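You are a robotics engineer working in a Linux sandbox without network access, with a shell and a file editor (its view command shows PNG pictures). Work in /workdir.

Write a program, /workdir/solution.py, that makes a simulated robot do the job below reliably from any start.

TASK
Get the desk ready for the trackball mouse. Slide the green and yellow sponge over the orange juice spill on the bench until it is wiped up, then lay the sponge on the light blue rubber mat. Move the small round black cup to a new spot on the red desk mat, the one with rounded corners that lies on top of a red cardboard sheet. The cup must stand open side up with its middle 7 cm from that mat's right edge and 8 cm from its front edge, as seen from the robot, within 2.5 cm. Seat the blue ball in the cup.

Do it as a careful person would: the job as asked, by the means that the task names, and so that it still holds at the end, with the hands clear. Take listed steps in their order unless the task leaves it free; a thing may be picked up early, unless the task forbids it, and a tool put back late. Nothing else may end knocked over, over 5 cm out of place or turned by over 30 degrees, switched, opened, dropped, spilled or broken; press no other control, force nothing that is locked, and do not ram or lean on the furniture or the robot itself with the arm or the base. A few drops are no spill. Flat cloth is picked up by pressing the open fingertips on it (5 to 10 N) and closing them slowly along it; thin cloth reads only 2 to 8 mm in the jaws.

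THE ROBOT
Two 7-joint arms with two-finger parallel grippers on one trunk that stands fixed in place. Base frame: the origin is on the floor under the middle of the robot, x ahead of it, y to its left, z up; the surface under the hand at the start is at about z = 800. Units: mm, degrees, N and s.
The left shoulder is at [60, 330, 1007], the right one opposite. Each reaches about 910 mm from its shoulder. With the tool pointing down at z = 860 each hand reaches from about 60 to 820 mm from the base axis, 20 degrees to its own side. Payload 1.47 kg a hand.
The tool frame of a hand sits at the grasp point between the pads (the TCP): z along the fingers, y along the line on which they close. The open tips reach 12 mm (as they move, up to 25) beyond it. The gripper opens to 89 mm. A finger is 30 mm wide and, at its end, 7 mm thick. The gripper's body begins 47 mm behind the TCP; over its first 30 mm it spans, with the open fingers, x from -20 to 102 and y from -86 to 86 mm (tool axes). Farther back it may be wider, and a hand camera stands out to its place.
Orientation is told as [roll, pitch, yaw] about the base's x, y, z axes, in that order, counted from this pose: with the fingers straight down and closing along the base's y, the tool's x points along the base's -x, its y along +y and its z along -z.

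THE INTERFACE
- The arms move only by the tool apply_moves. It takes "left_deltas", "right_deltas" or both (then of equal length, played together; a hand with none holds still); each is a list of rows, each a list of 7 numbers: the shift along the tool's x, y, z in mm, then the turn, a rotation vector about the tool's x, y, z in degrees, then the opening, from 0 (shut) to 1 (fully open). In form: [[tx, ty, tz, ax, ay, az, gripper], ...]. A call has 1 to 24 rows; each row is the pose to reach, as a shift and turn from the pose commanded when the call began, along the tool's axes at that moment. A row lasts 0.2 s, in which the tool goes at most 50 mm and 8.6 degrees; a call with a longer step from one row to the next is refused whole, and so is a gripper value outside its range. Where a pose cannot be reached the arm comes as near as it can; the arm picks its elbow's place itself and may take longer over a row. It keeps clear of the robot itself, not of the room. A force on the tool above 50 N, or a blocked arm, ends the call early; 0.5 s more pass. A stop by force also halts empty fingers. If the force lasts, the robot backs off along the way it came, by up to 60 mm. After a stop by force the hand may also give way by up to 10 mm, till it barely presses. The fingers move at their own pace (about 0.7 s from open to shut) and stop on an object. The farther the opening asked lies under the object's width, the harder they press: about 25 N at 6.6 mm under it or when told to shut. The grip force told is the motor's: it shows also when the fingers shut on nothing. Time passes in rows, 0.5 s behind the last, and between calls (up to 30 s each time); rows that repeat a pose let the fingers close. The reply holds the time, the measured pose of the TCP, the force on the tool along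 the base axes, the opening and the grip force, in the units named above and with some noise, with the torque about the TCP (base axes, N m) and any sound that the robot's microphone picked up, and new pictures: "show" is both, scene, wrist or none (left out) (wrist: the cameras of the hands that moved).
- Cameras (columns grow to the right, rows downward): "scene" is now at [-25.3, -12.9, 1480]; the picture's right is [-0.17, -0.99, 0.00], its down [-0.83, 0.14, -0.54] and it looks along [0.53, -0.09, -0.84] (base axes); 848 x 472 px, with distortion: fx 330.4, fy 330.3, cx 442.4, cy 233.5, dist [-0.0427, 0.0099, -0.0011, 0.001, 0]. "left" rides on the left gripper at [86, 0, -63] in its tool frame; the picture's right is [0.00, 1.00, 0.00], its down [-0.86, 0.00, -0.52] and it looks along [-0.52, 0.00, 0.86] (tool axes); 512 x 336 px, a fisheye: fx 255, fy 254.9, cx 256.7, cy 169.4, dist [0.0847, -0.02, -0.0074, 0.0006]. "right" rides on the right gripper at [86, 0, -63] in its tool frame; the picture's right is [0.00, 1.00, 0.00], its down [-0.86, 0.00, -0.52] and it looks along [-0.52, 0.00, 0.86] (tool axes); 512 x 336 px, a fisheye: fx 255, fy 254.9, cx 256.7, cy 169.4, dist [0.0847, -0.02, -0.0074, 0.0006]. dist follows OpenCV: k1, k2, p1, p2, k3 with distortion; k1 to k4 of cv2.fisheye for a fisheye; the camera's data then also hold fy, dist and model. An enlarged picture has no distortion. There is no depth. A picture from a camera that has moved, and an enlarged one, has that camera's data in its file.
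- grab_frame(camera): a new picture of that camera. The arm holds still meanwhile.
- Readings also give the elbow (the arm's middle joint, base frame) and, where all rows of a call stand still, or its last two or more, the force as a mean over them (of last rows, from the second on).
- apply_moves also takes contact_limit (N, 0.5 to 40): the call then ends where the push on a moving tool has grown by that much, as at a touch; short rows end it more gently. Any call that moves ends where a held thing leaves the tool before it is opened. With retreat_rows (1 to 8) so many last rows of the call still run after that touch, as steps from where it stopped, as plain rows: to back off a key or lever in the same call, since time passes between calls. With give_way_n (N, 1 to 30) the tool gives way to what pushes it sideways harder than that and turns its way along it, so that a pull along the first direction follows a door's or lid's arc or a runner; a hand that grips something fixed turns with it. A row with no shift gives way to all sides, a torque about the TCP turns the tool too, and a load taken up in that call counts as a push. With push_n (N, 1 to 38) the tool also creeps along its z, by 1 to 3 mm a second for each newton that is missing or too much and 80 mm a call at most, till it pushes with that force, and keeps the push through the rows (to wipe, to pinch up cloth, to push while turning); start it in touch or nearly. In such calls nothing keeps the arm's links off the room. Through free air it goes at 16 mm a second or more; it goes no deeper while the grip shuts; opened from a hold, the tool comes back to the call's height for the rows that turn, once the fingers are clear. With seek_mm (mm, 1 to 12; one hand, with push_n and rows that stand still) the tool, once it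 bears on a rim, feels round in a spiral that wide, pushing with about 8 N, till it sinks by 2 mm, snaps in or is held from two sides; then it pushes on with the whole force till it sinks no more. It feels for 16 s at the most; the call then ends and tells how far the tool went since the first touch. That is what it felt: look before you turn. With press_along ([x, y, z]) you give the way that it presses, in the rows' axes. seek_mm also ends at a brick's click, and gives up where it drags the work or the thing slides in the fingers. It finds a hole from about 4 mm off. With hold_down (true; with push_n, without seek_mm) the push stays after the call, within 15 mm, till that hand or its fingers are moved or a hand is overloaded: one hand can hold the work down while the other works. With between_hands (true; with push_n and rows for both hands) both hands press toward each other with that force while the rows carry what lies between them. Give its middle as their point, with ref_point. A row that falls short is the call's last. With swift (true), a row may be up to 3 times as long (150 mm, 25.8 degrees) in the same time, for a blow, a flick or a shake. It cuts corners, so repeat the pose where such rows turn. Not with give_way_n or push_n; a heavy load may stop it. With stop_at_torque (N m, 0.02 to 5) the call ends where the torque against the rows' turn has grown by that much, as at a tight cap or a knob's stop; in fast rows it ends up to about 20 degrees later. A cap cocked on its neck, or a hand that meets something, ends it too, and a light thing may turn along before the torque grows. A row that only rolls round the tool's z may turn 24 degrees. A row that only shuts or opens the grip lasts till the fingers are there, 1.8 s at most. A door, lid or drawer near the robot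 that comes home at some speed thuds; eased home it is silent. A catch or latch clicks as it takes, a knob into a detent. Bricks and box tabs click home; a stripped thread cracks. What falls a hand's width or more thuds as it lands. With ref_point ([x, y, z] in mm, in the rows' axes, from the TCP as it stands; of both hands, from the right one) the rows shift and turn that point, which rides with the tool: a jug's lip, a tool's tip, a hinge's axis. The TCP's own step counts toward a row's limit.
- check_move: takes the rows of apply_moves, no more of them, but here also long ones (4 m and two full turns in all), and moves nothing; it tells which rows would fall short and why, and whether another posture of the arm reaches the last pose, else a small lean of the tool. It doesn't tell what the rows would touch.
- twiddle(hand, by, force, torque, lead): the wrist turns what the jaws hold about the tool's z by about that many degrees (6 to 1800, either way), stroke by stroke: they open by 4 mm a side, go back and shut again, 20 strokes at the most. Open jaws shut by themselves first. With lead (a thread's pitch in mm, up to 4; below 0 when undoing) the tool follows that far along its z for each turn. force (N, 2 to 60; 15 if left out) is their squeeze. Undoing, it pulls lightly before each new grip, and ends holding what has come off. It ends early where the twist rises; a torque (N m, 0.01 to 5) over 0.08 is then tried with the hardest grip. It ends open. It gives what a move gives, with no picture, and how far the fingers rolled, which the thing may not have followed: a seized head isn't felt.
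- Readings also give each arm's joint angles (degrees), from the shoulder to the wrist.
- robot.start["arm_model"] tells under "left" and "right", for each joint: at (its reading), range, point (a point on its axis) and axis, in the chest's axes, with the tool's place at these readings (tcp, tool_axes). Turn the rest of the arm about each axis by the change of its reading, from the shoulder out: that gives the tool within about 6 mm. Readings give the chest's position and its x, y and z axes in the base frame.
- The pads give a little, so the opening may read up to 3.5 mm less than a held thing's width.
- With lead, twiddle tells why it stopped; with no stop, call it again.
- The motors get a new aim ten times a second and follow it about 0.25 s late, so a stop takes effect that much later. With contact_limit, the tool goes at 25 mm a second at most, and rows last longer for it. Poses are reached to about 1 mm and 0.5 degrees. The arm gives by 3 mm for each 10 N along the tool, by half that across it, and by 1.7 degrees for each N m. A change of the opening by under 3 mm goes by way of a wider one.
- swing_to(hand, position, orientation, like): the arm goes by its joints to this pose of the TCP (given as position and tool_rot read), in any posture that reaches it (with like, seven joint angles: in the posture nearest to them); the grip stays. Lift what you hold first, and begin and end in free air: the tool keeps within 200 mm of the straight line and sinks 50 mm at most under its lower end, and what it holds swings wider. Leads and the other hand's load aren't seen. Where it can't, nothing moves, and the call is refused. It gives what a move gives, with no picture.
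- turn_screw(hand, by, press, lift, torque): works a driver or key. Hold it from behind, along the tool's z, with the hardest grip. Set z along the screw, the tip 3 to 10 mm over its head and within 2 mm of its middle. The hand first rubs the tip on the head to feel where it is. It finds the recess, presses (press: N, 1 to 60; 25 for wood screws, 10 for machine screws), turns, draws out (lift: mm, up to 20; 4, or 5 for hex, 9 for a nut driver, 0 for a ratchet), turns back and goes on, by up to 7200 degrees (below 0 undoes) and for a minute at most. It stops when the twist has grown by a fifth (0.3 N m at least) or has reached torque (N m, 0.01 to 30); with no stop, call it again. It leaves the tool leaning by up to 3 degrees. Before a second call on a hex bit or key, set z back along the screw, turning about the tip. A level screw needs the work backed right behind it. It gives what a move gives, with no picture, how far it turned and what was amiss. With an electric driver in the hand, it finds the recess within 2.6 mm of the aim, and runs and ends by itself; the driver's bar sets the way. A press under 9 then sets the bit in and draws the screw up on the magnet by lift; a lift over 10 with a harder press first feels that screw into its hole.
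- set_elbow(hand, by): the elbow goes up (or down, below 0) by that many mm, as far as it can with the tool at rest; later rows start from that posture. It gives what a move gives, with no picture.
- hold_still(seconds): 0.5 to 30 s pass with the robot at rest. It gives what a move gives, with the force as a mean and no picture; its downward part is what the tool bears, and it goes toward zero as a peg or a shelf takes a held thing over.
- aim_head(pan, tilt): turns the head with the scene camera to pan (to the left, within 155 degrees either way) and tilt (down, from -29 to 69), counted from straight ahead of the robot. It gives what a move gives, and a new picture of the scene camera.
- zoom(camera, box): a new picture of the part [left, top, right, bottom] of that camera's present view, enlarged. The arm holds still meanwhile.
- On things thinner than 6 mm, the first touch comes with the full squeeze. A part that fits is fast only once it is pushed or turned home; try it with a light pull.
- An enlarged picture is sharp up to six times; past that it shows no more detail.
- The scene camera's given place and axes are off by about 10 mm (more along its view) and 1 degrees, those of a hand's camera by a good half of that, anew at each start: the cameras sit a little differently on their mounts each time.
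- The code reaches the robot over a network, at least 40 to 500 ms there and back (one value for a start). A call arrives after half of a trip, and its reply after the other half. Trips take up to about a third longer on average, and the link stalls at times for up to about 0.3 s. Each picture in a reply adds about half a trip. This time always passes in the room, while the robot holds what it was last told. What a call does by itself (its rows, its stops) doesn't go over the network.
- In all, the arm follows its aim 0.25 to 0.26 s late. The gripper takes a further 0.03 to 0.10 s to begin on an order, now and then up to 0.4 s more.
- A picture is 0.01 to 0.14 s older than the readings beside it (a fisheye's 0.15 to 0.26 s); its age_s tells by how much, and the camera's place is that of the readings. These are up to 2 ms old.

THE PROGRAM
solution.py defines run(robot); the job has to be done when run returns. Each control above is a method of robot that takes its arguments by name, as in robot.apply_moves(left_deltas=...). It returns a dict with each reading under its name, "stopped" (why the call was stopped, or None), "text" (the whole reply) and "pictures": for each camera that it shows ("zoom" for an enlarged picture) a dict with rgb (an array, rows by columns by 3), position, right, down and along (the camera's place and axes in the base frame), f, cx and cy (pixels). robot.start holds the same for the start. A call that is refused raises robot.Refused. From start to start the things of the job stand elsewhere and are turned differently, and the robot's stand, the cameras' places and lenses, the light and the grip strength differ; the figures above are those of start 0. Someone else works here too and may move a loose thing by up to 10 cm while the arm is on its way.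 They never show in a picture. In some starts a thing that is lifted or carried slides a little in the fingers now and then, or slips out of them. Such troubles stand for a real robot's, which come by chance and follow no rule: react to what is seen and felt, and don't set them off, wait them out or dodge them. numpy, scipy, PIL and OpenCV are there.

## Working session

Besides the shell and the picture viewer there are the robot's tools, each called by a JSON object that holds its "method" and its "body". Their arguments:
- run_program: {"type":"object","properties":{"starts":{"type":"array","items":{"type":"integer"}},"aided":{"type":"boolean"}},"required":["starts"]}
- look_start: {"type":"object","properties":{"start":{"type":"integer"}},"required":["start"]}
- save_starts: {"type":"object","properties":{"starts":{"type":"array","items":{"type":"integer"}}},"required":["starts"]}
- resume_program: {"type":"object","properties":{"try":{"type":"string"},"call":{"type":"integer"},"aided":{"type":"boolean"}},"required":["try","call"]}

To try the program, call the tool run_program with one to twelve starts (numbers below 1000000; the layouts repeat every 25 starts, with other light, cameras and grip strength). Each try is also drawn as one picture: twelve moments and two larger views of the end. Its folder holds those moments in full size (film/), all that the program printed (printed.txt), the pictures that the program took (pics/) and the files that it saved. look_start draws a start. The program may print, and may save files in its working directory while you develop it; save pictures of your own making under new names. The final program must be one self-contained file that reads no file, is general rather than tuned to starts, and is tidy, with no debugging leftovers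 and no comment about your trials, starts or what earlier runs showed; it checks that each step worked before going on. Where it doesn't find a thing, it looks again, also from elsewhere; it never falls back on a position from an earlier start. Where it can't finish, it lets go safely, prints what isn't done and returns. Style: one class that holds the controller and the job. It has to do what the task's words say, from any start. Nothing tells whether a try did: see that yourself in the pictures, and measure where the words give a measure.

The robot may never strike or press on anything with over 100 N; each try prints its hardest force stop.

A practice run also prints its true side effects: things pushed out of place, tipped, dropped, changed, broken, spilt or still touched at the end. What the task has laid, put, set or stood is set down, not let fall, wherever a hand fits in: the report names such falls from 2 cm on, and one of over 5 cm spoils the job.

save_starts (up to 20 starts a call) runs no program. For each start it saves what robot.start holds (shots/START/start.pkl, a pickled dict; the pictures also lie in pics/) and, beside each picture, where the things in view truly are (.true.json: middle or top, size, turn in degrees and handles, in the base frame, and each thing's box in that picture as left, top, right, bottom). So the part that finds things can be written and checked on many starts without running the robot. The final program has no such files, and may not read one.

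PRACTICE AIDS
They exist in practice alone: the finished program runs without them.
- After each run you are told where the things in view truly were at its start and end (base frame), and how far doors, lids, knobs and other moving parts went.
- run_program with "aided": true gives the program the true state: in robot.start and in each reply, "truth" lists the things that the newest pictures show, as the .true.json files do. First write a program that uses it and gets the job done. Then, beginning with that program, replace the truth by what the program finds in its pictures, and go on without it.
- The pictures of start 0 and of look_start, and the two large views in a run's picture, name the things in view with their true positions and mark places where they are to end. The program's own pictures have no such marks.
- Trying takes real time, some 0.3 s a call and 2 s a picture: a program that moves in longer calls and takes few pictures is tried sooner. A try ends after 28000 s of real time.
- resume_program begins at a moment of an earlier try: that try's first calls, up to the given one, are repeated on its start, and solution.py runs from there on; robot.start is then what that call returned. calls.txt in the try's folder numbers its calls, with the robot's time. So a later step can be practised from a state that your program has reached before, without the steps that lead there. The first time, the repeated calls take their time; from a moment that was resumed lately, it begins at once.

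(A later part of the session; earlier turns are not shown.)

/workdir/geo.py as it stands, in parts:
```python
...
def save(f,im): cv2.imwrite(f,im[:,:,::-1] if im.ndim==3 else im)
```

{"method": "run_program", "body": {"starts": [150012,163438,171289,185640,192716,204867,218343,226594,239070,247821,251947,264052]}}

```text
start 150012: the program ran to its end; ended at 204 s after 124 calls; force stops 0; side effects: none; picture: runs/013_start150012/film.png
truly, at the start (base frame, mm): sponge middle [432.0, 85.0, 816.0]; silicone mat middle [590.0, 400.0, 801.0], turned -89.0 degrees; trackball cup middle [694.0, -136.0, 816.0], turned -90.0 degrees; red desk mat top [825.0, -150.0, 805.0], turned -90.0 degrees; trackball middle [334.0, -342.0, 817.0], turned -15.0 degrees; trackball cup top [694.0, -136.0, 808.0], turned -90.0 degrees; wrapped left keyboard case middle [594.0, -14.0, 827.0], turned -90.0 degrees; leg middle [592.0, 183.0, 804.0], turned to -0.0 degrees (shut 0.0, open 4.0); pair of tweezers middle [600.0, 188.0, 804.0], turned -6.0 degrees; wrapped right keyboard case middle [588.0, -146.0, 828.0], turned -90.0 degrees; led board middle [720.0, 210.0, 802.0], turned -95.0 degrees; board brush middle [515.0, 350.0, 807.0], turned -84.0 degrees; bag with audio cable middle [786.0, -22.0, 811.0], turned -90.0 degrees; led board middle [770.0, 210.0, 802.0], turned -86.0 degrees; flattened mat sleeve middle [751.0, -133.0, 800.0], turned -90.0 degrees; bag of rubber pads middle [767.0, -135.0, 807.0], turned -90.0 degrees
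truly, at the end (base frame, mm): sponge middle [608.0, 309.0, 819.0]; silicone mat middle [590.0, 400.0, 801.0], turned -89.0 degrees; trackball cup middle [695.0, -325.0, 816.0], turned -90.0 degrees; red desk mat top [825.0, -150.0, 805.0], turned -90.0 degrees; trackball middle [695.0, -325.0, 826.0], turned -13.0 degrees; trackball cup top [695.0, -325.0, 808.0], turned -90.0 degrees; key tester switch middle [550.0, -512.0, 821.0], turned to -12.0 degrees (shut -12.0, open 12.0); stem middle [511.0, -702.0, 808.0], slid to -0.0 (shut 0.0, open 4.0); test key d middle [576.0, -574.0, 844.0], slid to -0.0 (shut 0.0, open 4.0); test key s middle [576.0, -546.0, 844.0], slid to -0.0 (shut 0.0, open 4.0); brown key switch middle [519.0, -703.0, 812.0], turned 88.0 degrees; test key f middle [576.0, -602.0, 844.0], slid to -0.0 (shut 0.0, open 4.0); test key a middle [576.0, -518.0, 844.0], slid to -0.0 (shut 0.0, open 4.0); brown key switch middle [533.0, -682.0, 812.0], turned -84.0 degrees; brown key switch middle [541.0, -704.0, 812.0], turned 115.0 degrees; brown key switch middle [553.0, -685.0, 812.0], turned 146.0 degrees
truly, parts that move: leg turns from 0 (shut) to 4 (open) degrees: -0 at the start, -0 to -0 on the way, -0 at the end; cable turns from -55 (shut) to 55 (open) degrees: 0 at the start, 0 to 0 on the way, 0 at the end; key tester switch turns from -12 (shut) to 12 (open) degrees: -12 at the start, -12 to -12 on the way, -12 at the end; test key s slides from 0 (shut) to 4 (open) mm: -0 at the start, -0 to -0 on the way, -0 at the end; test key d slides from 0 (shut) to 4 (open) mm: -0 at the start, -0 to -0 on the way, -0 at the end; test key a slides from 0 (shut) to 4 (open) mm: -0 at the start, -0 to -0 on the way, -0 at the end; test key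 f slides from 0 (shut) to 4 (open) mm: -0 at the start, -0 to -0 on the way, -0 at the end; cable turns from -55 (shut) to 55 (open) degrees: 0 at the start, 0 to 0 on the way, 0 at the end
All done.

start 163438: the program ran to its end; ended at 195 s after 127 calls; force stops 0; side effects: none; picture: runs/013_start163438/film.png
truly, at the start (base frame, mm): sponge middle [417.0, 49.0, 816.0]; silicone mat middle [590.0, 400.0, 801.0], turned -89.0 degrees; trackball cup middle [694.0, -136.0, 816.0], turned -90.0 degrees; red desk mat top [825.0, -150.0, 805.0], turned -90.0 degrees; trackball middle [398.0, -323.0, 817.0], turned -80.0 degrees; trackball cup top [694.0, -136.0, 808.0], turned -90.0 degrees; leg middle [592.0, 183.0, 804.0], turned to -0.0 degrees (shut 0.0, open 4.0); pair of tweezers middle [600.0, 187.0, 804.0], turned -6.0 degrees; board brush middle [515.0, 350.0, 807.0], turned -84.0 degrees; wrapped left keyboard case middle [594.0, -14.0, 827.0], turned -90.0 degrees; wrapped base plate middle [590.0, -298.0, 809.0], turned -90.0 degrees; wrapped right keyboard case middle [588.0, -147.0, 828.0], turned -90.0 degrees; led board middle [720.0, 210.0, 802.0], turned -95.0 degrees; cross screwdriver middle [600.0, -460.0, 815.0], turned -2.0 degrees; key tester switch middle [549.0, -512.0, 821.0], turned to -12.0 degrees (shut -12.0, open 12.0); test key a middle [576.0, -518.0, 844.0], slid to -0.0 (shut 0.0, open 4.0)
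truly, at the end (base frame, mm): sponge middle [606.0, 309.0, 819.0]; silicone mat middle [590.0, 400.0, 801.0], turned -89.0 degrees; trackball cup middle [694.0, -325.0, 816.0], turned -90.0 degrees; red desk mat top [825.0, -150.0, 805.0], turned -90.0 degrees; trackball middle [694.0, -325.0, 826.0], turned -79.0 degrees; trackball cup top [694.0, -325.0, 808.0], turned -90.0 degrees; key tester switch middle [549.0, -512.0, 821.0], turned to -12.0 degrees (shut -12.0, open 12.0); stem middle [511.0, -703.0, 808.0], slid to -0.0 (shut 0.0, open 4.0); test key s middle [576.0, -546.0, 844.0], slid to -0.0 (shut 0.0, open 4.0); test key d middle [576.0, -574.0, 844.0], slid to -0.0 (shut 0.0, open 4.0); brown key switch middle [519.0, -703.0, 812.0], turned 88.0 degrees; test key a middle [576.0, -518.0, 844.0], slid to -0.0 (shut 0.0, open 4.0); test key f middle [576.0, -602.0, 844.0], slid to -0.0 (shut 0.0, open 4.0); brown key switch middle [532.0, -682.0, 812.0], turned -84.0 degrees; brown key switch middle [540.0, -704.0, 812.0], turned 115.0 degrees; brown key switch middle [553.0, -685.0, 812.0], turned 146.0 degrees
truly, parts that move: leg turns from 0 (shut) to 4 (open) degrees: -0 at the start, -0 to -0 on the way, -0 at the end; key tester switch turns from -12 (shut) to 12 (open) degrees: -12 at the start, -12 to -12 on the way, -12 at the end; test key a slides from 0 (shut) to 4 (open) mm: -0 at the start, -0 to -0 on the way, -0 at the end; cable turns from -55 (shut) to 55 (open) degrees: 0 at the start, 0 to 0 on the way, 0 at the end; test key s slides from 0 (shut) to 4 (open) mm: -0 at the start, -0 to -0 on the way, -0 at the end; test key d slides from 0 (shut) to 4 (open) mm: -0 at the start, -0 to -0 on the way, -0 at the end; test key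 f slides from 0 (shut) to 4 (open) mm: -0 at the start, -0 to -0 on the way, -0 at the end; cable turns from -55 (shut) to 55 (open) degrees: 0 at the start, 0 to 0 on the way, 0 at the end
All done.

start 171289: the program ran to its end; ended at 217 s after 124 calls; force stops 0; side effects: none; picture: runs/013_start171289/film.png
truly, at the start (base frame, mm): sponge middle [293.0, 155.0, 816.0]; silicone mat middle [590.0, 400.0, 801.0], turned -89.0 degrees; trackball cup middle [694.0, -136.0, 816.0], turned -90.0 degrees; red desk mat top [825.0, -150.0, 805.0], turned -90.0 degrees; trackball middle [403.0, -339.0, 817.0], turned -74.0 degrees; trackball cup top [694.0, -136.0, 808.0], turned -90.0 degrees; leg middle [592.0, 183.0, 804.0], turned to -0.0 degrees (shut 0.0, open 4.0); wrapped base plate middle [590.0, -298.0, 809.0], turned -90.0 degrees; pair of tweezers middle [600.0, 187.0, 804.0], turned -6.0 degrees; wrapped right keyboard case middle [588.0, -147.0, 828.0], turned -90.0 degrees; board brush middle [515.0, 350.0, 807.0], turned -84.0 degrees; wrapped left keyboard case middle [594.0, -14.0, 827.0], turned -90.0 degrees; cross screwdriver middle [600.0, -460.0, 815.0], turned -2.0 degrees; cable middle [679.0, -255.0, 805.0], turned to 0.0 degrees (shut -55.0, open 55.0); test key a middle [576.0, -518.0, 844.0], slid to -0.0 (shut 0.0, open 4.0); key tester switch middle [549.0, -512.0, 821.0], turned to -12.0 degrees (shut -12.0, open 12.0)
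truly, at the end (base frame, mm): sponge middle [604.0, 306.0, 819.0]; silicone mat middle [590.0, 400.0, 801.0], turned -89.0 degrees; trackball cup middle [693.0, -325.0, 816.0], turned -90.0 degrees; red desk mat top [825.0, -150.0, 805.0], turned -90.0 degrees; trackball middle [693.0, -325.0, 826.0], turned -72.0 degrees; trackball cup top [693.0, -325.0, 808.0], turned -90.0 degrees; key tester switch middle [549.0, -512.0, 821.0], turned to -12.0 degrees (shut -12.0, open 12.0); stem middle [511.0, -703.0, 808.0], slid to -0.0 (shut 0.0, open 4.0); test key d middle [576.0, -574.0, 844.0], slid to -0.0 (shut 0.0, open 4.0); test key s middle [576.0, -546.0, 844.0], slid to -0.0 (shut 0.0, open 4.0); brown key switch middle [519.0, -703.0, 812.0], turned 88.0 degrees; test key f middle [576.0, -602.0, 844.0], slid to -0.0 (shut 0.0, open 4.0); test key a middle [576.0, -518.0, 844.0], slid to -0.0 (shut 0.0, open 4.0); brown key switch middle [532.0, -682.0, 812.0], turned -84.0 degrees; brown key switch middle [540.0, -704.0, 812.0], turned 115.0 degrees; brown key switch middle [553.0, -685.0, 812.0], turned 146.0 degrees
truly, parts that move: leg turns from 0 (shut) to 4 (open) degrees: -0 at the start, -0 to -0 on the way, -0 at the end; cable turns from -55 (shut) to 55 (open) degrees: 0 at the start, 0 to 0 on the way, 0 at the end; test key a slides from 0 (shut) to 4 (open) mm: -0 at the start, -0 to -0 on the way, -0 at the end; key tester switch turns from -12 (shut) to 12 (open) degrees: -12 at the start, -12 to -12 on the way, -12 at the end; test key d slides from 0 (shut) to 4 (open) mm: -0 at the start, -0 to -0 on the way, -0 at the end; test key s slides from 0 (shut) to 4 (open) mm: -0 at the start, -0 to -0 on the way, -0 at the end; test key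 f slides from 0 (shut) to 4 (open) mm: -0 at the start, -0 to -0 on the way, -0 at the end; cable turns from -55 (shut) to 55 (open) degrees: 0 at the start, 0 to 0 on the way, 0 at the end
All done.

start 185640: the program ran to its end; ended at 178 s after 124 calls; force stops 0; side effects: none; picture: runs/013_start185640/film.png
truly, at the start (base frame, mm): sponge middle [340.0, 175.0, 816.0]; silicone mat middle [590.0, 400.0, 801.0], turned -89.0 degrees; trackball cup middle [694.0, -136.0, 816.0], turned -90.0 degrees; red desk mat top [825.0, -150.0, 805.0], turned -90.0 degrees; trackball middle [375.0, -310.0, 817.0], turned -132.0 degrees; trackball cup top [694.0, -136.0, 808.0], turned -90.0 degrees; wrapped right keyboard case middle [588.0, -147.0, 828.0], turned -90.0 degrees; wrapped base plate middle [590.0, -298.0, 809.0], turned -90.0 degrees; wrapped left keyboard case middle [594.0, -14.0, 827.0], turned -90.0 degrees; cable middle [679.0, -255.0, 805.0], turned to 0.0 degrees (shut -55.0, open 55.0); leg middle [592.0, 183.0, 804.0], turned to -0.0 degrees (shut 0.0, open 4.0); controller board middle [705.0, -224.0, 813.0], turned -97.0 degrees; controller box middle [703.0, -211.0, 810.0], turned -96.0 degrees; pair of tweezers middle [600.0, 187.0, 804.0], turned -6.0 degrees; controller board middle [708.0, -198.0, 813.0], turned -100.0 degrees; cable middle [708.0, -257.0, 805.0], turned to 0.0 degrees (shut -55.0, open 55.0)
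truly, at the end (base frame, mm): sponge middle [605.0, 306.0, 819.0]; silicone mat middle [590.0, 400.0, 801.0], turned -89.0 degrees; trackball cup middle [696.0, -324.0, 816.0], turned -97.0 degrees; red desk mat top [825.0, -150.0, 805.0], turned -90.0 degrees; trackball middle [696.0, -324.0, 826.0], turned -135.0 degrees; trackball cup top [696.0, -324.0, 808.0], turned -97.0 degrees; key tester switch middle [549.0, -512.0, 821.0], turned to -12.0 degrees (shut -12.0, open 12.0); stem middle [511.0, -703.0, 808.0], slid to -0.0 (shut 0.0, open 4.0); test key s middle [576.0, -546.0, 844.0], slid to -0.0 (shut 0.0, open 4.0); test key d middle [576.0, -574.0, 844.0], slid to -0.0 (shut 0.0, open 4.0); brown key switch middle [519.0, -703.0, 812.0], turned 88.0 degrees; test key a middle [576.0, -518.0, 844.0], slid to -0.0 (shut 0.0, open 4.0); test key f middle [576.0, -602.0, 844.0], slid to -0.0 (shut 0.0, open 4.0); brown key switch middle [532.0, -682.0, 812.0], turned -84.0 degrees; brown key switch middle [540.0, -704.0, 812.0], turned 115.0 degrees; brown key switch middle [553.0, -685.0, 812.0], turned 146.0 degrees
truly, parts that move: cable turns from -55 (shut) to 55 (open) degrees: 0 at the start, 0 to 0 on the way, 0 at the end; leg turns from 0 (shut) to 4 (open) degrees: -0 at the start, -0 to -0 on the way, -0 at the end; cable turns from -55 (shut) to 55 (open) degrees: 0 at the start, 0 to 0 on the way, 0 at the end; key tester switch turns from -12 (shut) to 12 (open) degrees: -12 at the start, -12 to -12 on the way, -12 at the end; test key s slides from 0 (shut) to 4 (open) mm: -0 at the start, -0 to -0 on the way, -0 at the end; test key d slides from 0 (shut) to 4 (open) mm: -0 at the start, -0 to -0 on the way, -0 at the end; test key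 a slides from 0 (shut) to 4 (open) mm: -0 at the start, -0 to -0 on the way, -0 at the end; test key f slides from 0 (shut) to 4 (open) mm: -0 at the start, -0 to -0 on the way, -0 at the end
All done.

start 192716: the program ran to its end; ended at 203 s after 123 calls; force stops 0; side effects: none; picture: runs/013_start192716/film.png
truly, at the start (base frame, mm): sponge middle [424.0, 2.0, 816.0]; silicone mat middle [640.0, 350.0, 801.0], turned -89.0 degrees; trackball cup middle [744.0, -186.0, 816.0], turned -90.0 degrees; red desk mat top [875.0, -200.0, 805.0], turned -90.0 degrees; trackball middle [438.0, -447.0, 817.0], turned -163.0 degrees; leg middle [642.0, 133.0, 804.0], turned to -0.0 degrees (shut 0.0, open 4.0); pair of tweezers middle [650.0, 137.0, 804.0], turned -6.0 degrees; board brush middle [565.0, 300.0, 807.0], turned -84.0 degrees; wrapped left keyboard case middle [644.0, -64.0, 827.0], turned -90.0 degrees; led board middle [770.0, 160.0, 802.0], turned -95.0 degrees; wrapped right keyboard case middle [638.0, -197.0, 828.0], turned -90.0 degrees; wrapped base plate middle [640.0, -348.0, 809.0], turned -90.0 degrees; led board middle [820.0, 160.0, 802.0], turned -86.0 degrees; green row board middle [640.0, 420.0, 805.0], turned -87.0 degrees
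truly, at the end (base frame, mm): sponge middle [649.0, 252.0, 819.0]; silicone mat middle [640.0, 350.0, 801.0], turned -89.0 degrees; trackball cup middle [743.0, -374.0, 816.0], turned -90.0 degrees; red desk mat top [875.0, -200.0, 805.0], turned -90.0 degrees; trackball middle [743.0, -374.0, 826.0], turned -150.0 degrees; trackball cup top [743.0, -374.0, 808.0], turned -90.0 degrees; key tester switch middle [599.0, -562.0, 821.0], turned to -12.0 degrees (shut -12.0, open 12.0); test key a middle [626.0, -568.0, 844.0], slid to -0.0 (shut 0.0, open 4.0); test key s middle [626.0, -596.0, 844.0], slid to -0.0 (shut 0.0, open 4.0); test key d middle [626.0, -624.0, 844.0], slid to -0.0 (shut 0.0, open 4.0); test key f middle [626.0, -652.0, 844.0], slid to -0.0 (shut 0.0, open 4.0); brown key switch middle [569.0, -753.0, 812.0], turned 88.0 degrees; brown key switch middle [582.0, -732.0, 812.0], turned -84.0 degrees
truly, parts that move: leg turns from 0 (shut) to 4 (open) degrees: -0 at the start, -0 to -0 on the way, -0 at the end; key tester switch turns from -12 (shut) to 12 (open) degrees: -12 at the start, -12 to -12 on the way, -12 at the end; test key a slides from 0 (shut) to 4 (open) mm: -0 at the start, -0 to -0 on the way, -0 at the end; test key s slides from 0 (shut) to 4 (open) mm: -0 at the start, -0 to -0 on the way, -0 at the end; test key d slides from 0 (shut) to 4 (open) mm: -0 at the start, -0 to -0 on the way, -0 at the end; test key f slides from 0 (shut) to 4 (open) mm: -0 at the start, -0 to -0 on the way, -0 at the end; cable turns from -55 (shut) to 55 (open) degrees: 0 at the start, 0 to 0 on the way, 0 at the end; cable turns from -55 (shut) to 55 (open) degrees: 0 at the start, 0 to 0 on the way, 0 at the end
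All done.

start 204867: the program ran to its end; ended at 204 s after 128 calls; force stops 0; side effects: none; picture: runs/013_start204867/film.png
truly, at the start (base frame, mm): sponge middle [332.0, 207.0, 816.0]; silicone mat middle [590.0, 400.0, 801.0], turned -89.0 degrees; trackball cup middle [694.0, -136.0, 816.0], turned -90.0 degrees; red desk mat top [825.0, -150.0, 805.0], turned -90.0 degrees; trackball middle [263.0, -303.0, 817.0], turned 69.0 degrees; trackball cup top [694.0, -136.0, 808.0], turned -90.0 degrees; leg middle [592.0, 183.0, 804.0], turned to -0.0 degrees (shut 0.0, open 4.0); pair of tweezers middle [600.0, 187.0, 804.0], turned -6.0 degrees; wrapped left keyboard case middle [594.0, -14.0, 827.0], turned -90.0 degrees; wrapped right keyboard case middle [588.0, -147.0, 828.0], turned -90.0 degrees; board brush middle [515.0, 350.0, 807.0], turned -84.0 degrees; wrapped base plate middle [590.0, -298.0, 809.0], turned -90.0 degrees; led board middle [720.0, 210.0, 802.0], turned -95.0 degrees; cable middle [679.0, -255.0, 805.0], turned to 0.0 degrees (shut -55.0, open 55.0); controller board middle [705.0, -224.0, 813.0], turned -97.0 degrees; controller box middle [703.0, -211.0, 810.0], turned -96.0 degrees
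truly, at the end (base frame, mm): sponge middle [604.0, 305.0, 819.0]; silicone mat middle [590.0, 400.0, 801.0], turned -89.0 degrees; trackball cup middle [697.0, -324.0, 816.0], turned -87.0 degrees; red desk mat top [825.0, -150.0, 805.0], turned -90.0 degrees; trackball middle [697.0, -324.0, 826.0], turned 66.0 degrees; trackball cup top [697.0, -324.0, 808.0], turned -87.0 degrees; key tester switch middle [549.0, -512.0, 821.0], turned to -12.0 degrees (shut -12.0, open 12.0); stem middle [511.0, -703.0, 808.0], slid to -0.0 (shut 0.0, open 4.0); test key s middle [576.0, -546.0, 844.0], slid to -0.0 (shut 0.0, open 4.0); test key d middle [576.0, -574.0, 844.0], slid to -0.0 (shut 0.0, open 4.0); brown key switch middle [519.0, -703.0, 812.0], turned 88.0 degrees; test key a middle [576.0, -518.0, 844.0], slid to -0.0 (shut 0.0, open 4.0); test key f middle [576.0, -602.0, 844.0], slid to -0.0 (shut 0.0, open 4.0); brown key switch middle [532.0, -682.0, 812.0], turned -84.0 degrees; brown key switch middle [540.0, -704.0, 812.0], turned 115.0 degrees; brown key switch middle [553.0, -685.0, 812.0], turned 146.0 degrees
truly, parts that move: leg turns from 0 (shut) to 4 (open) degrees: -0 at the start, -0 to -0 on the way, -0 at the end; cable turns from -55 (shut) to 55 (open) degrees: 0 at the start, 0 to 0 on the way, 0 at the end; cable turns from -55 (shut) to 55 (open) degrees: 0 at the start, 0 to 0 on the way, 0 at the end; cable turns from -55 (shut) to 55 (open) degrees: 0 at the start, 0 to 0 on the way, 0 at the end; key tester switch turns from -12 (shut) to 12 (open) degrees: -12 at the start, -12 to -12 on the way, -12 at the end; test key d slides from 0 (shut) to 4 (open) mm: -0 at the start, -0 to -0 on the way, -0 at the end; test key s slides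 from 0 (shut) to 4 (open) mm: -0 at the start, -0 to -0 on the way, -0 at the end; test key f slides from 0 (shut) to 4 (open) mm: -0 at the start, -0 to -0 on the way, -0 at the end
All done.

start 218343: the program ran to its end; ended at 232 s after 129 calls; force stops 0; side effects: none; picture: runs/013_start218343/film.png
truly, at the start (base frame, mm): sponge middle [319.0, 150.0, 816.0]; silicone mat middle [590.0, 350.0, 801.0], turned -89.0 degrees; trackball cup middle [694.0, -186.0, 816.0], turned -90.0 degrees; red desk mat top [825.0, -200.0, 805.0], turned -90.0 degrees; trackball middle [271.0, -261.0, 817.0], turned -97.0 degrees; trackball cup top [694.0, -186.0, 808.0], turned -90.0 degrees; leg middle [592.0, 133.0, 804.0], turned to -0.0 degrees (shut 0.0, open 4.0); pair of tweezers middle [600.0, 137.0, 804.0], turned -6.0 degrees; board brush middle [515.0, 300.0, 807.0], turned -84.0 degrees; wrapped left keyboard case middle [594.0, -64.0, 827.0], turned -90.0 degrees; wrapped right keyboard case middle [588.0, -197.0, 828.0], turned -90.0 degrees; led board middle [720.0, 160.0, 802.0], turned -95.0 degrees; wrapped base plate middle [590.0, -348.0, 809.0], turned -90.0 degrees; green row board middle [590.0, 420.0, 805.0], turned -87.0 degrees; led board middle [770.0, 160.0, 802.0], turned -86.0 degrees; cable middle [679.0, -305.0, 805.0], turned to 0.0 degrees (shut -55.0, open 55.0)
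truly, at the end (base frame, mm): sponge middle [605.0, 255.0, 819.0]; silicone mat middle [590.0, 350.0, 801.0], turned -89.0 degrees; trackball cup middle [694.0, -372.0, 816.0], turned -87.0 degrees; red desk mat top [825.0, -200.0, 805.0], turned -90.0 degrees; trackball middle [694.0, -372.0, 826.0], turned -117.0 degrees; trackball cup top [694.0, -372.0, 808.0], turned -87.0 degrees; key tester switch middle [549.0, -562.0, 821.0], turned to -12.0 degrees (shut -12.0, open 12.0); test key a middle [576.0, -568.0, 844.0], slid to -0.0 (shut 0.0, open 4.0); test key s middle [576.0, -596.0, 844.0], slid to -0.0 (shut 0.0, open 4.0); test key d middle [576.0, -624.0, 844.0], slid to -0.0 (shut 0.0, open 4.0); test key f middle [576.0, -652.0, 844.0], slid to -0.0 (shut 0.0, open 4.0); brown key switch middle [519.0, -753.0, 812.0], turned 88.0 degrees; brown key switch middle [532.0, -732.0, 812.0], turned -84.0 degrees; key tester middle [603.0, -610.0, 819.0], turned -90.0 degrees; cross screwdriver middle [600.0, -510.0, 815.0], turned -2.0 degrees; brown key switch middle [553.0, -735.0, 812.0], turned 146.0 degrees
truly, parts that move: leg turns from 0 (shut) to 4 (open) degrees: -0 at the start, -0 to -0 on the way, -0 at the end; cable turns from -55 (shut) to 55 (open) degrees: 0 at the start, 0 to 0 on the way, 0 at the end; cable turns from -55 (shut) to 55 (open) degrees: 0 at the start, 0 to 0 on the way, 0 at the end; cable turns from -55 (shut) to 55 (open) degrees: 0 at the start, 0 to 0 on the way, 0 at the end; key tester switch turns from -12 (shut) to 12 (open) degrees: -12 at the start, -12 to -12 on the way, -12 at the end; test key a slides from 0 (shut) to 4 (open) mm: -0 at the start, -0 to -0 on the way, -0 at the end; test key s slides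 from 0 (shut) to 4 (open) mm: -0 at the start, -0 to -0 on the way, -0 at the end; test key d slides from 0 (shut) to 4 (open) mm: -0 at the start, -0 to -0 on the way, -0 at the end
All done.

start 226594: the program ran to its end; ended at 203 s after 122 calls; force stops 0; side effects: none; picture: runs/013_start226594/film.png
truly, at the start (base frame, mm): sponge middle [398.0, -11.0, 816.0]; silicone mat middle [640.0, 350.0, 801.0], turned -89.0 degrees; trackball cup middle [744.0, -186.0, 816.0], turned -90.0 degrees; red desk mat top [875.0, -200.0, 805.0], turned -90.0 degrees; trackball middle [469.0, -351.0, 817.0], turned -49.0 degrees; leg middle [642.0, 133.0, 804.0], turned to -0.0 degrees (shut 0.0, open 4.0); pair of tweezers middle [650.0, 137.0, 804.0], turned -6.0 degrees; wrapped left keyboard case middle [644.0, -64.0, 827.0], turned -90.0 degrees; wrapped right keyboard case middle [638.0, -197.0, 828.0], turned -90.0 degrees; wrapped base plate middle [640.0, -348.0, 809.0], turned -90.0 degrees; board brush middle [565.0, 300.0, 807.0], turned -84.0 degrees; cross screwdriver middle [650.0, -510.0, 815.0], turned -2.0 degrees; key tester switch middle [599.0, -562.0, 821.0], turned to -12.0 degrees (shut -12.0, open 12.0)
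truly, at the end (base frame, mm): sponge middle [656.0, 256.0, 819.0]; silicone mat middle [640.0, 350.0, 801.0], turned -89.0 degrees; trackball cup middle [745.0, -374.0, 816.0], turned -92.0 degrees; red desk mat top [875.0, -200.0, 805.0], turned -90.0 degrees; trackball middle [745.0, -374.0, 826.0], turned -49.0 degrees; trackball cup top [745.0, -374.0, 808.0], turned -92.0 degrees; key tester switch middle [599.0, -562.0, 821.0], turned to -12.0 degrees (shut -12.0, open 12.0); test key a middle [626.0, -568.0, 844.0], slid to -0.0 (shut 0.0, open 4.0); test key s middle [626.0, -596.0, 844.0], slid to -0.0 (shut 0.0, open 4.0); test key d middle [626.0, -624.0, 844.0], slid to -0.0 (shut 0.0, open 4.0); test key f middle [626.0, -652.0, 844.0], slid to -0.0 (shut 0.0, open 4.0); brown key switch middle [569.0, -753.0, 812.0], turned 88.0 degrees; brown key switch middle [582.0, -732.0, 812.0], turned -84.0 degrees
truly, parts that move: leg turns from 0 (shut) to 4 (open) degrees: -0 at the start, -0 to -0 on the way, -0 at the end; key tester switch turns from -12 (shut) to 12 (open) degrees: -12 at the start, -12 to -12 on the way, -12 at the end; test key a slides from 0 (shut) to 4 (open) mm: -0 at the start, -0 to -0 on the way, -0 at the end; test key s slides from 0 (shut) to 4 (open) mm: -0 at the start, -0 to -0 on the way, -0 at the end; test key d slides from 0 (shut) to 4 (open) mm: -0 at the start, -0 to -0 on the way, -0 at the end; test key f slides from 0 (shut) to 4 (open) mm: -0 at the start, -0 to -0 on the way, -0 at the end; cable turns from -55 (shut) to 55 (open) degrees: 0 at the start, 0 to 0 on the way, 0 at the end; cable turns from -55 (shut) to 55 (open) degrees: 0 at the start, 0 to 0 on the way, 0 at the end
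All done.

start 239070: the program ran to its end; ended at 178 s after 127 calls; force stops 0; side effects: none; picture: runs/013_start239070/film.png
truly, at the start (base frame, mm): sponge middle [352.0, 85.0, 816.0]; silicone mat middle [590.0, 400.0, 801.0], turned -89.0 degrees; trackball cup middle [694.0, -136.0, 816.0], turned -90.0 degrees; red desk mat top [825.0, -150.0, 805.0], turned -90.0 degrees; trackball middle [333.0, -293.0, 817.0], turned -151.0 degrees; wrapped right keyboard case middle [588.0, -147.0, 828.0], turned -90.0 degrees; wrapped base plate middle [590.0, -298.0, 809.0], turned -90.0 degrees; wrapped left keyboard case middle [594.0, -14.0, 827.0], turned -90.0 degrees; cable middle [679.0, -255.0, 805.0], turned to 0.0 degrees (shut -55.0, open 55.0); leg middle [592.0, 183.0, 804.0], turned to -0.0 degrees (shut 0.0, open 4.0); pair of tweezers middle [600.0, 187.0, 804.0], turned -6.0 degrees; cross screwdriver middle [600.0, -460.0, 815.0], turned -2.0 degrees; controller board middle [705.0, -224.0, 813.0], turned -97.0 degrees; controller box middle [703.0, -211.0, 810.0], turned -96.0 degrees; controller board middle [708.0, -198.0, 813.0], turned -100.0 degrees; cable middle [708.0, -257.0, 805.0], turned to 0.0 degrees (shut -55.0, open 55.0)
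truly, at the end (base frame, mm): sponge middle [605.0, 306.0, 819.0]; silicone mat middle [590.0, 400.0, 801.0], turned -89.0 degrees; trackball cup middle [694.0, -322.0, 816.0], turned -90.0 degrees; red desk mat top [825.0, -150.0, 805.0], turned -90.0 degrees; trackball middle [694.0, -322.0, 826.0], turned -158.0 degrees; trackball cup top [694.0, -322.0, 808.0], turned -90.0 degrees; key tester switch middle [549.0, -512.0, 821.0], turned to -12.0 degrees (shut -12.0, open 12.0); stem middle [511.0, -703.0, 808.0], slid to -0.0 (shut 0.0, open 4.0); test key d middle [576.0, -574.0, 844.0], slid to -0.0 (shut 0.0, open 4.0); test key s middle [576.0, -546.0, 844.0], slid to -0.0 (shut 0.0, open 4.0); brown key switch middle [519.0, -703.0, 812.0], turned 88.0 degrees; test key f middle [576.0, -602.0, 844.0], slid to -0.0 (shut 0.0, open 4.0); test key a middle [576.0, -518.0, 844.0], slid to -0.0 (shut 0.0, open 4.0); brown key switch middle [532.0, -682.0, 812.0], turned -84.0 degrees; brown key switch middle [540.0, -704.0, 812.0], turned 115.0 degrees; brown key switch middle [553.0, -685.0, 812.0], turned 146.0 degrees
truly, parts that move: cable turns from -55 (shut) to 55 (open) degrees: 0 at the start, 0 to 0 on the way, 0 at the end; leg turns from 0 (shut) to 4 (open) degrees: -0 at the start, -0 to -0 on the way, -0 at the end; cable turns from -55 (shut) to 55 (open) degrees: 0 at the start, 0 to 0 on the way, 0 at the end; key tester switch turns from -12 (shut) to 12 (open) degrees: -12 at the start, -12 to -12 on the way, -12 at the end; test key a slides from 0 (shut) to 4 (open) mm: -0 at the start, -0 to -0 on the way, -0 at the end; test key s slides from 0 (shut) to 4 (open) mm: -0 at the start, -0 to -0 on the way, -0 at the end; test key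 d slides from 0 (shut) to 4 (open) mm: -0 at the start, -0 to -0 on the way, -0 at the end; test key f slides from 0 (shut) to 4 (open) mm: -0 at the start, -0 to -0 on the way, -0 at the end
All done.

start 247821: the program ran to its end; ended at 189 s after 126 calls; force stops 0; side effects: none; picture: runs/013_start247821/film.png
truly, at the start (base frame, mm): sponge middle [389.0, 245.0, 816.0]; silicone mat middle [590.0, 400.0, 801.0], turned -89.0 degrees; trackball cup middle [694.0, -136.0, 816.0], turned -90.0 degrees; red desk mat top [825.0, -150.0, 805.0], turned -90.0 degrees; trackball middle [347.0, -171.0, 817.0], turned 131.0 degrees; trackball cup top [694.0, -136.0, 808.0], turned -90.0 degrees; wrapped right keyboard case middle [588.0, -147.0, 828.0], turned -90.0 degrees; wrapped base plate middle [590.0, -298.0, 809.0], turned -90.0 degrees; leg middle [592.0, 183.0, 804.0], turned to -0.0 degrees (shut 0.0, open 4.0); pair of tweezers middle [600.0, 187.0, 804.0], turned -6.0 degrees; board brush middle [515.0, 350.0, 807.0], turned -84.0 degrees; wrapped left keyboard case middle [594.0, -14.0, 827.0], turned -90.0 degrees; cable middle [679.0, -255.0, 805.0], turned to 0.0 degrees (shut -55.0, open 55.0); controller box middle [703.0, -211.0, 810.0], turned -96.0 degrees; controller board middle [705.0, -224.0, 813.0], turned -97.0 degrees; controller board middle [708.0, -198.0, 813.0], turned -100.0 degrees
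truly, at the end (base frame, mm): sponge middle [606.0, 308.0, 819.0]; silicone mat middle [590.0, 400.0, 801.0], turned -89.0 degrees; trackball cup middle [694.0, -319.0, 816.0], turned -93.0 degrees; red desk mat top [825.0, -150.0, 805.0], turned -90.0 degrees; trackball middle [694.0, -319.0, 826.0], turned 103.0 degrees; trackball cup top [694.0, -319.0, 808.0], turned -93.0 degrees; key tester switch middle [549.0, -512.0, 821.0], turned to -12.0 degrees (shut -12.0, open 12.0); stem middle [511.0, -703.0, 808.0], slid to -0.0 (shut 0.0, open 4.0); test key d middle [576.0, -574.0, 844.0], slid to -0.0 (shut 0.0, open 4.0); test key s middle [576.0, -546.0, 844.0], slid to -0.0 (shut 0.0, open 4.0); brown key switch middle [519.0, -703.0, 812.0], turned 88.0 degrees; test key f middle [576.0, -602.0, 844.0], slid to -0.0 (shut 0.0, open 4.0); test key a middle [576.0, -518.0, 844.0], slid to -0.0 (shut 0.0, open 4.0); brown key switch middle [532.0, -682.0, 812.0], turned -84.0 degrees; brown key switch middle [540.0, -704.0, 812.0], turned 115.0 degrees; brown key switch middle [553.0, -685.0, 812.0], turned 146.0 degrees
truly, parts that move: leg turns from 0 (shut) to 4 (open) degrees: -0 at the start, -0 to -0 on the way, -0 at the end; cable turns from -55 (shut) to 55 (open) degrees: 0 at the start, 0 to 0 on the way, 0 at the end; cable turns from -55 (shut) to 55 (open) degrees: 0 at the start, 0 to 0 on the way, 0 at the end; cable turns from -55 (shut) to 55 (open) degrees: 0 at the start, 0 to 0 on the way, 0 at the end; cable turns from -55 (shut) to 55 (open) degrees: 0 at the start, 0 to 0 on the way, 0 at the end; key tester switch turns from -12 (shut) to 12 (open) degrees: -12 at the start, -12 to -12 on the way, -12 at the end; test key s slides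 from 0 (shut) to 4 (open) mm: -0 at the start, -0 to -0 on the way, -0 at the end; test key d slides from 0 (shut) to 4 (open) mm: -0 at the start, -0 to -0 on the way, -0 at the end
All done.

start 251947: the program ran to its end; ended at 189 s after 124 calls; force stops 0; side effects: none; picture: runs/013_start251947/film.png
truly, at the start (base frame, mm): sponge middle [292.0, 203.0, 816.0]; silicone mat middle [590.0, 400.0, 801.0], turned -89.0 degrees; trackball cup middle [694.0, -136.0, 816.0], turned -90.0 degrees; red desk mat top [825.0, -150.0, 805.0], turned -90.0 degrees; trackball middle [426.0, -276.0, 817.0], turned -57.0 degrees; trackball cup top [694.0, -136.0, 808.0], turned -90.0 degrees; leg middle [592.0, 183.0, 804.0], turned to -0.0 degrees (shut 0.0, open 4.0); pair of tweezers middle [600.0, 187.0, 804.0], turned -6.0 degrees; wrapped left keyboard case middle [594.0, -14.0, 827.0], turned -90.0 degrees; wrapped base plate middle [590.0, -298.0, 809.0], turned -90.0 degrees; wrapped right keyboard case middle [588.0, -147.0, 828.0], turned -90.0 degrees; board brush middle [515.0, 350.0, 807.0], turned -84.0 degrees; led board middle [720.0, 210.0, 802.0], turned -95.0 degrees; cross screwdriver middle [600.0, -460.0, 815.0], turned -2.0 degrees; cable middle [679.0, -255.0, 805.0], turned to 0.0 degrees (shut -55.0, open 55.0); key tester switch middle [549.0, -512.0, 821.0], turned to -12.0 degrees (shut -12.0, open 12.0)
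truly, at the end (base frame, mm): sponge middle [607.0, 310.0, 819.0]; silicone mat middle [590.0, 400.0, 801.0], turned -89.0 degrees; trackball cup middle [693.0, -325.0, 816.0], turned -90.0 degrees; red desk mat top [825.0, -150.0, 805.0], turned -90.0 degrees; trackball middle [693.0, -325.0, 826.0], turned -65.0 degrees; trackball cup top [693.0, -325.0, 808.0], turned -90.0 degrees; key tester switch middle [549.0, -512.0, 821.0], turned to -12.0 degrees (shut -12.0, open 12.0); stem middle [511.0, -703.0, 808.0], slid to -0.0 (shut 0.0, open 4.0); test key d middle [576.0, -574.0, 844.0], slid to -0.0 (shut 0.0, open 4.0); test key s middle [576.0, -546.0, 844.0], slid to -0.0 (shut 0.0, open 4.0); brown key switch middle [519.0, -703.0, 812.0], turned 88.0 degrees; test key f middle [576.0, -602.0, 844.0], slid to -0.0 (shut 0.0, open 4.0); test key a middle [576.0, -518.0, 844.0], slid to -0.0 (shut 0.0, open 4.0); brown key switch middle [532.0, -682.0, 812.0], turned -84.0 degrees; brown key switch middle [540.0, -704.0, 812.0], turned 115.0 degrees; brown key switch middle [553.0, -685.0, 812.0], turned 146.0 degrees
truly, parts that move: leg turns from 0 (shut) to 4 (open) degrees: -0 at the start, -0 to -0 on the way, -0 at the end; cable turns from -55 (shut) to 55 (open) degrees: 0 at the start, 0 to 0 on the way, 0 at the end; key tester switch turns from -12 (shut) to 12 (open) degrees: -12 at the start, -12 to -12 on the way, -12 at the end; cable turns from -55 (shut) to 55 (open) degrees: 0 at the start, 0 to 0 on the way, 0 at the end; test key a slides from 0 (shut) to 4 (open) mm: -0 at the start, -0 to -0 on the way, -0 at the end; cable turns from -55 (shut) to 55 (open) degrees: 0 at the start, 0 to 0 on the way, 0 at the end; test key d slides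 from 0 (shut) to 4 (open) mm: -0 at the start, -0 to -0 on the way, -0 at the end; test key s slides from 0 (shut) to 4 (open) mm: -0 at the start, -0 to -0 on the way, -0 at the end
All done.

start 264052: the program ran to its end; ended at 184 s after 125 calls; force stops 0; side effects: none; picture: runs/013_start264052/film.png
truly, at the start (base frame, mm): sponge middle [331.0, 236.0, 816.0]; silicone mat middle [590.0, 450.0, 801.0], turned -89.0 degrees; trackball cup middle [694.0, -86.0, 816.0], turned -90.0 degrees; red desk mat top [825.0, -100.0, 805.0], turned -90.0 degrees; trackball middle [256.0, -216.0, 817.0], turned 165.0 degrees; trackball cup top [694.0, -86.0, 808.0], turned -90.0 degrees; wrapped right keyboard case middle [588.0, -97.0, 828.0], turned -90.0 degrees; wrapped base plate middle [590.0, -248.0, 809.0], turned -90.0 degrees; wrapped left keyboard case middle [594.0, 36.0, 827.0], turned -90.0 degrees; cable middle [679.0, -205.0, 805.0], turned to 0.0 degrees (shut -55.0, open 55.0); controller board middle [705.0, -174.0, 813.0], turned -97.0 degrees; controller box middle [703.0, -161.0, 810.0], turned -96.0 degrees; controller board middle [708.0, -148.0, 813.0], turned -100.0 degrees; cable middle [708.0, -207.0, 805.0], turned to 0.0 degrees (shut -55.0, open 55.0); cross screwdriver middle [600.0, -410.0, 815.0], turned -2.0 degrees; key tester switch middle [549.0, -462.0, 821.0], turned to -12.0 degrees (shut -12.0, open 12.0)
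truly, at the end (base frame, mm): sponge middle [602.0, 354.0, 819.0]; silicone mat middle [590.0, 450.0, 801.0], turned -89.0 degrees; trackball cup middle [693.0, -273.0, 816.0], turned -90.0 degrees; red desk mat top [825.0, -100.0, 805.0], turned -90.0 degrees; trackball middle [693.0, -273.0, 826.0], turned 169.0 degrees; trackball cup top [693.0, -273.0, 808.0], turned -90.0 degrees; stem middle [511.0, -653.0, 808.0], slid to -0.0 (shut 0.0, open 4.0); brown key switch middle [519.0, -653.0, 812.0], turned 88.0 degrees; brown key switch middle [532.0, -632.0, 812.0], turned -84.0 degrees; test key f middle [576.0, -552.0, 844.0], slid to -0.0 (shut 0.0, open 4.0); test key d middle [576.0, -524.0, 844.0], slid to -0.0 (shut 0.0, open 4.0); brown key switch middle [540.0, -654.0, 812.0], turned 115.0 degrees; stem middle [532.0, -678.0, 808.0], slid to -0.0 (shut 0.0, open 4.0); key tester switch middle [549.0, -462.0, 821.0], turned to -12.0 degrees (shut -12.0, open 12.0); test key s middle [576.0, -496.0, 844.0], slid to -0.0 (shut 0.0, open 4.0); brown key switch middle [534.0, -686.0, 812.0], turned -75.0 degrees
truly, parts that move: cable turns from -55 (shut) to 55 (open) degrees: 0 at the start, 0 to 0 on the way, 0 at the end; cable turns from -55 (shut) to 55 (open) degrees: 0 at the start, 0 to 0 on the way, 0 at the end; key tester switch turns from -12 (shut) to 12 (open) degrees: -12 at the start, -12 to -12 on the way, -12 at the end; test key f slides from 0 (shut) to 4 (open) mm: -0 at the start, -0 to -0 on the way, -0 at the end; test key d slides from 0 (shut) to 4 (open) mm: -0 at the start, -0 to -0 on the way, -0 at the end; test key s slides from 0 (shut) to 4 (open) mm: -0 at the start, -0 to -0 on the way, -0 at the end; leg turns from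 0 (shut) to 4 (open) degrees: -0 at the start, -0 to -0 on the way, -0 at the end; test key a slides from 0 (shut) to 4 (open) mm: -0 at the start, -0 to -0 on the way, -0 at the end
All done.
```

```bash
cd /workdir && md5sum solution.py job.py && ls runs/013_start150012 runs/013_start150012/film runs/013_start150012/pics | head -90; cat runs/013_start150012/calls.txt | head -20; cat mont.py
```

```text
e50ceba23d5c70b33d0aa6ffc2d970ff  solution.py
e50ceba23d5c70b33d0aa6ffc2d970ff  job.py
runs/013_start150012:
calls.txt
film
film.png
pics
printed.txt
solution.py

runs/013_start150012/film:
00_0s.png
01_21s.png
02_40s.png
03_43s.png
04_63s.png
05_81s.png
06_104s.png
07_118s.png
08_130s.png
09_163s.png
10_197s.png
11_204s.png

runs/013_start150012/pics:
000_left.json
000_left.png
000_right.json
000_right.png
000_scene.json
000_scene.png
004_scene.json
004_scene.png
006_left.json
006_left.png
009_left.json
009_left.png
011_left.json
011_left.png
014_left.json
014_left.png
018_right.json
018_right.png
020_right.json
020_right.png
023_right.json
023_right.png
025_right.json
025_right.png
028_scene.json
028_scene.png
029_zoom.json
029_zoom.png
030_scene.json
030_scene.png
031_scene.json
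031_scene.png
032_scene.json
032_scene.png
033_scene.json
033_scene.png
034_zoom.json
034_zoom.png
035_scene.json
035_scene.png
039_left.json
039_left.png
046_scene.json
046_scene.png
047_zoom.json
047_zoom.png
048_scene.json
048_scene.png
065_scene.json
065_scene.png
066_zoom.json
066_zoom.png
068_scene.json
068_scene.png
069_scene.json
069_scene.png
070_zoom.json
070_zoom.png
080_scene.json
080_scene.png
081_scene.json
081_scene.png
082_scene.json
082_scene.png
084_right.json
084_right.png
087_right.json
1 3.8 s swing_to
2 7.4 s swing_to
3 8.7 s aim_head
4 12.1 s apply_moves
5 12.3 s grab_frame
6 15.2 s apply_moves
7 15.4 s grab_frame
8 18.4 s apply_moves
9 18.6 s grab_frame
10 21.5 s apply_moves
11 21.7 s grab_frame
12 24.5 s swing_to
13 27.7 s apply_moves
14 27.9 s grab_frame
15 30.8 s apply_moves
16 31.0 s grab_frame
17 33.9 s apply_moves
18 34.1 s grab_frame
19 36.9 s apply_moves
20 37.1 s grab_frame
import sys
from PIL import Image
def mont(files,out,cols=3,scale=1.0):
    ims=[Image.open(f).convert('RGB') for f in files]
    ims=[i.resize((int(i.width*scale),int(i.height*scale)),Image.LANCZOS) for i in ims]
    w=max(i.width for i in ims); rows=[ims[k:k+cols] for k in range(0,len(ims),cols)]
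    H=sum(max(i.height for i in r) for r in rows)
    W=Image.new('RGB',(w*cols,H)); y=0
    for r in rows:
        for k,i in enumerate(r): W.paste(i,(k*w,y))
        y+=max(i.height for i in r)
    W.save(out)
if __name__=='__main__':
    mont(sys.argv[4:],sys.argv[1],int(sys.argv[2]),float(sys.argv[3]))
```

View /workdir/runs/013_start264052/film.png

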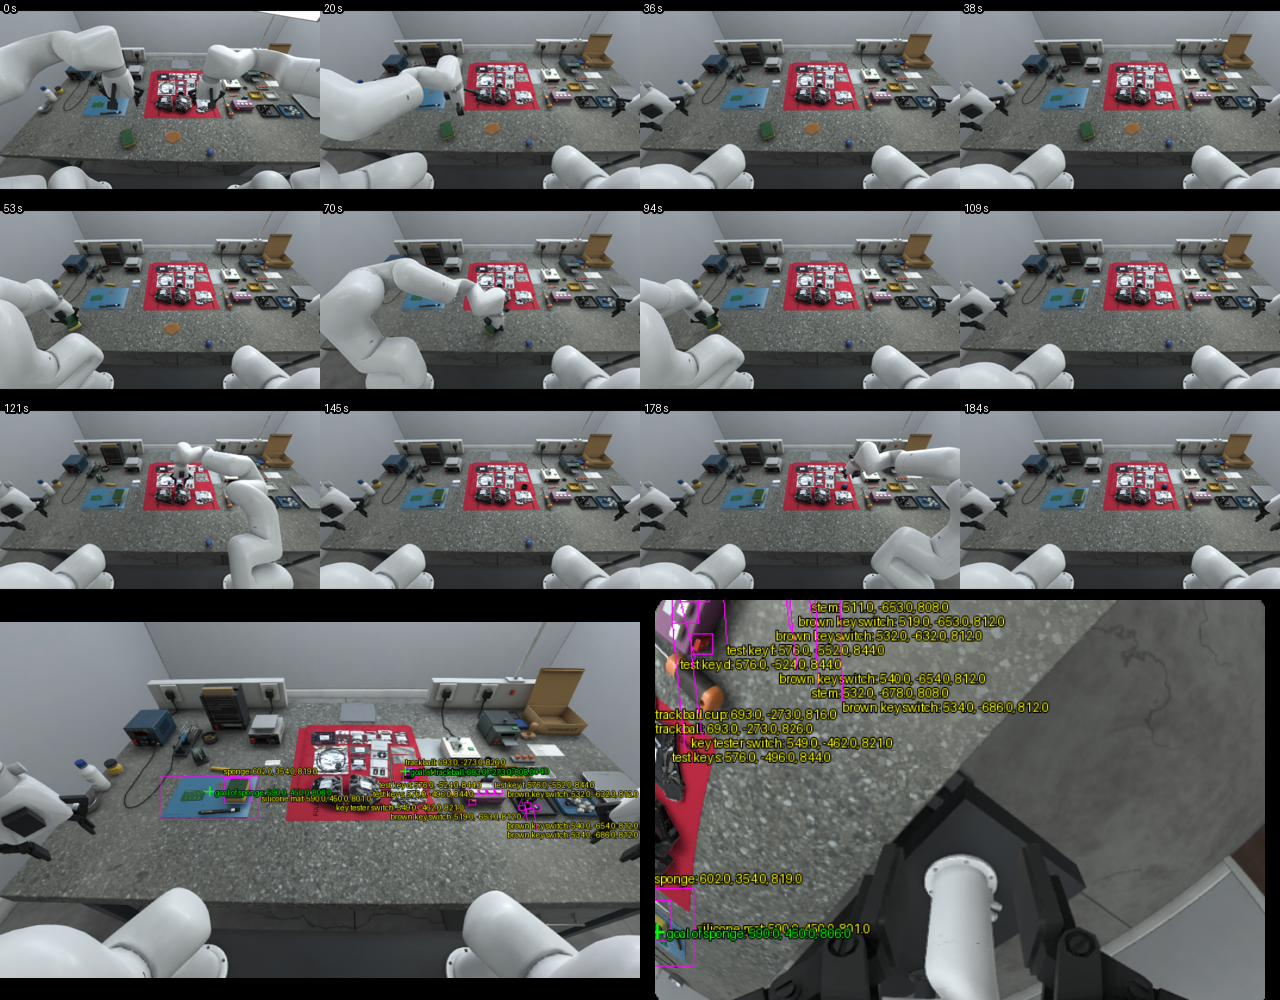

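```bash
cd /workdir && cat > spillsheet.py <<'E'
import sys,glob
from PIL import Image,ImageDraw
ds=sorted(glob.glob(f'runs/{int(sys.argv[1]):03d}_*'))
W=Image.new('RGB',(6*200,((len(ds)+2)//3)*170))
for n,d in enumerate(ds):
    z=sorted(glob.glob(d+'/pics/*zoom.png'))
    for k,f in enumerate((z[1],z[-1])):
        i=Image.open(f).convert('RGB').resize((198,168),Image.LANCZOS)
        ImageDraw.Draw(i).text((2,2),d.split('start')[1]+(' first',' last')[k],fill=(255,255,0))
        W.paste(i,((n%3*2+k)*200,n//3*170))
    print(d,[f[-12:-9] for f in z])
W.save('t.png')
E
python3 spillsheet.py 13
```

```text
runs/013_start150012 ['029', '034', '047', '066', '070', '141']
runs/013_start163438 ['029', '034', '048', '067', '071', '143']
runs/013_start171289 ['029', '034', '047', '066', '070', '140']
runs/013_start185640 ['029', '034', '046', '064', '068', '138']
runs/013_start192716 ['029', '045', '064', '068', '140']
runs/013_start204867 ['029', '034', '046', '065', '069', '145']
runs/013_start218343 ['029', '034', '048', '067', '071', '146']
runs/013_start226594 ['029', '045', '064', '068', '139']
runs/013_start239070 ['028', '033', '046', '064', '068', '141']
runs/013_start247821 ['029', '034', '046', '064', '068', '141']
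runs/013_start251947 ['029', '034', '046', '065', '069', '139']
runs/013_start264052 ['029', '034', '046', '065', '069', '141']
```

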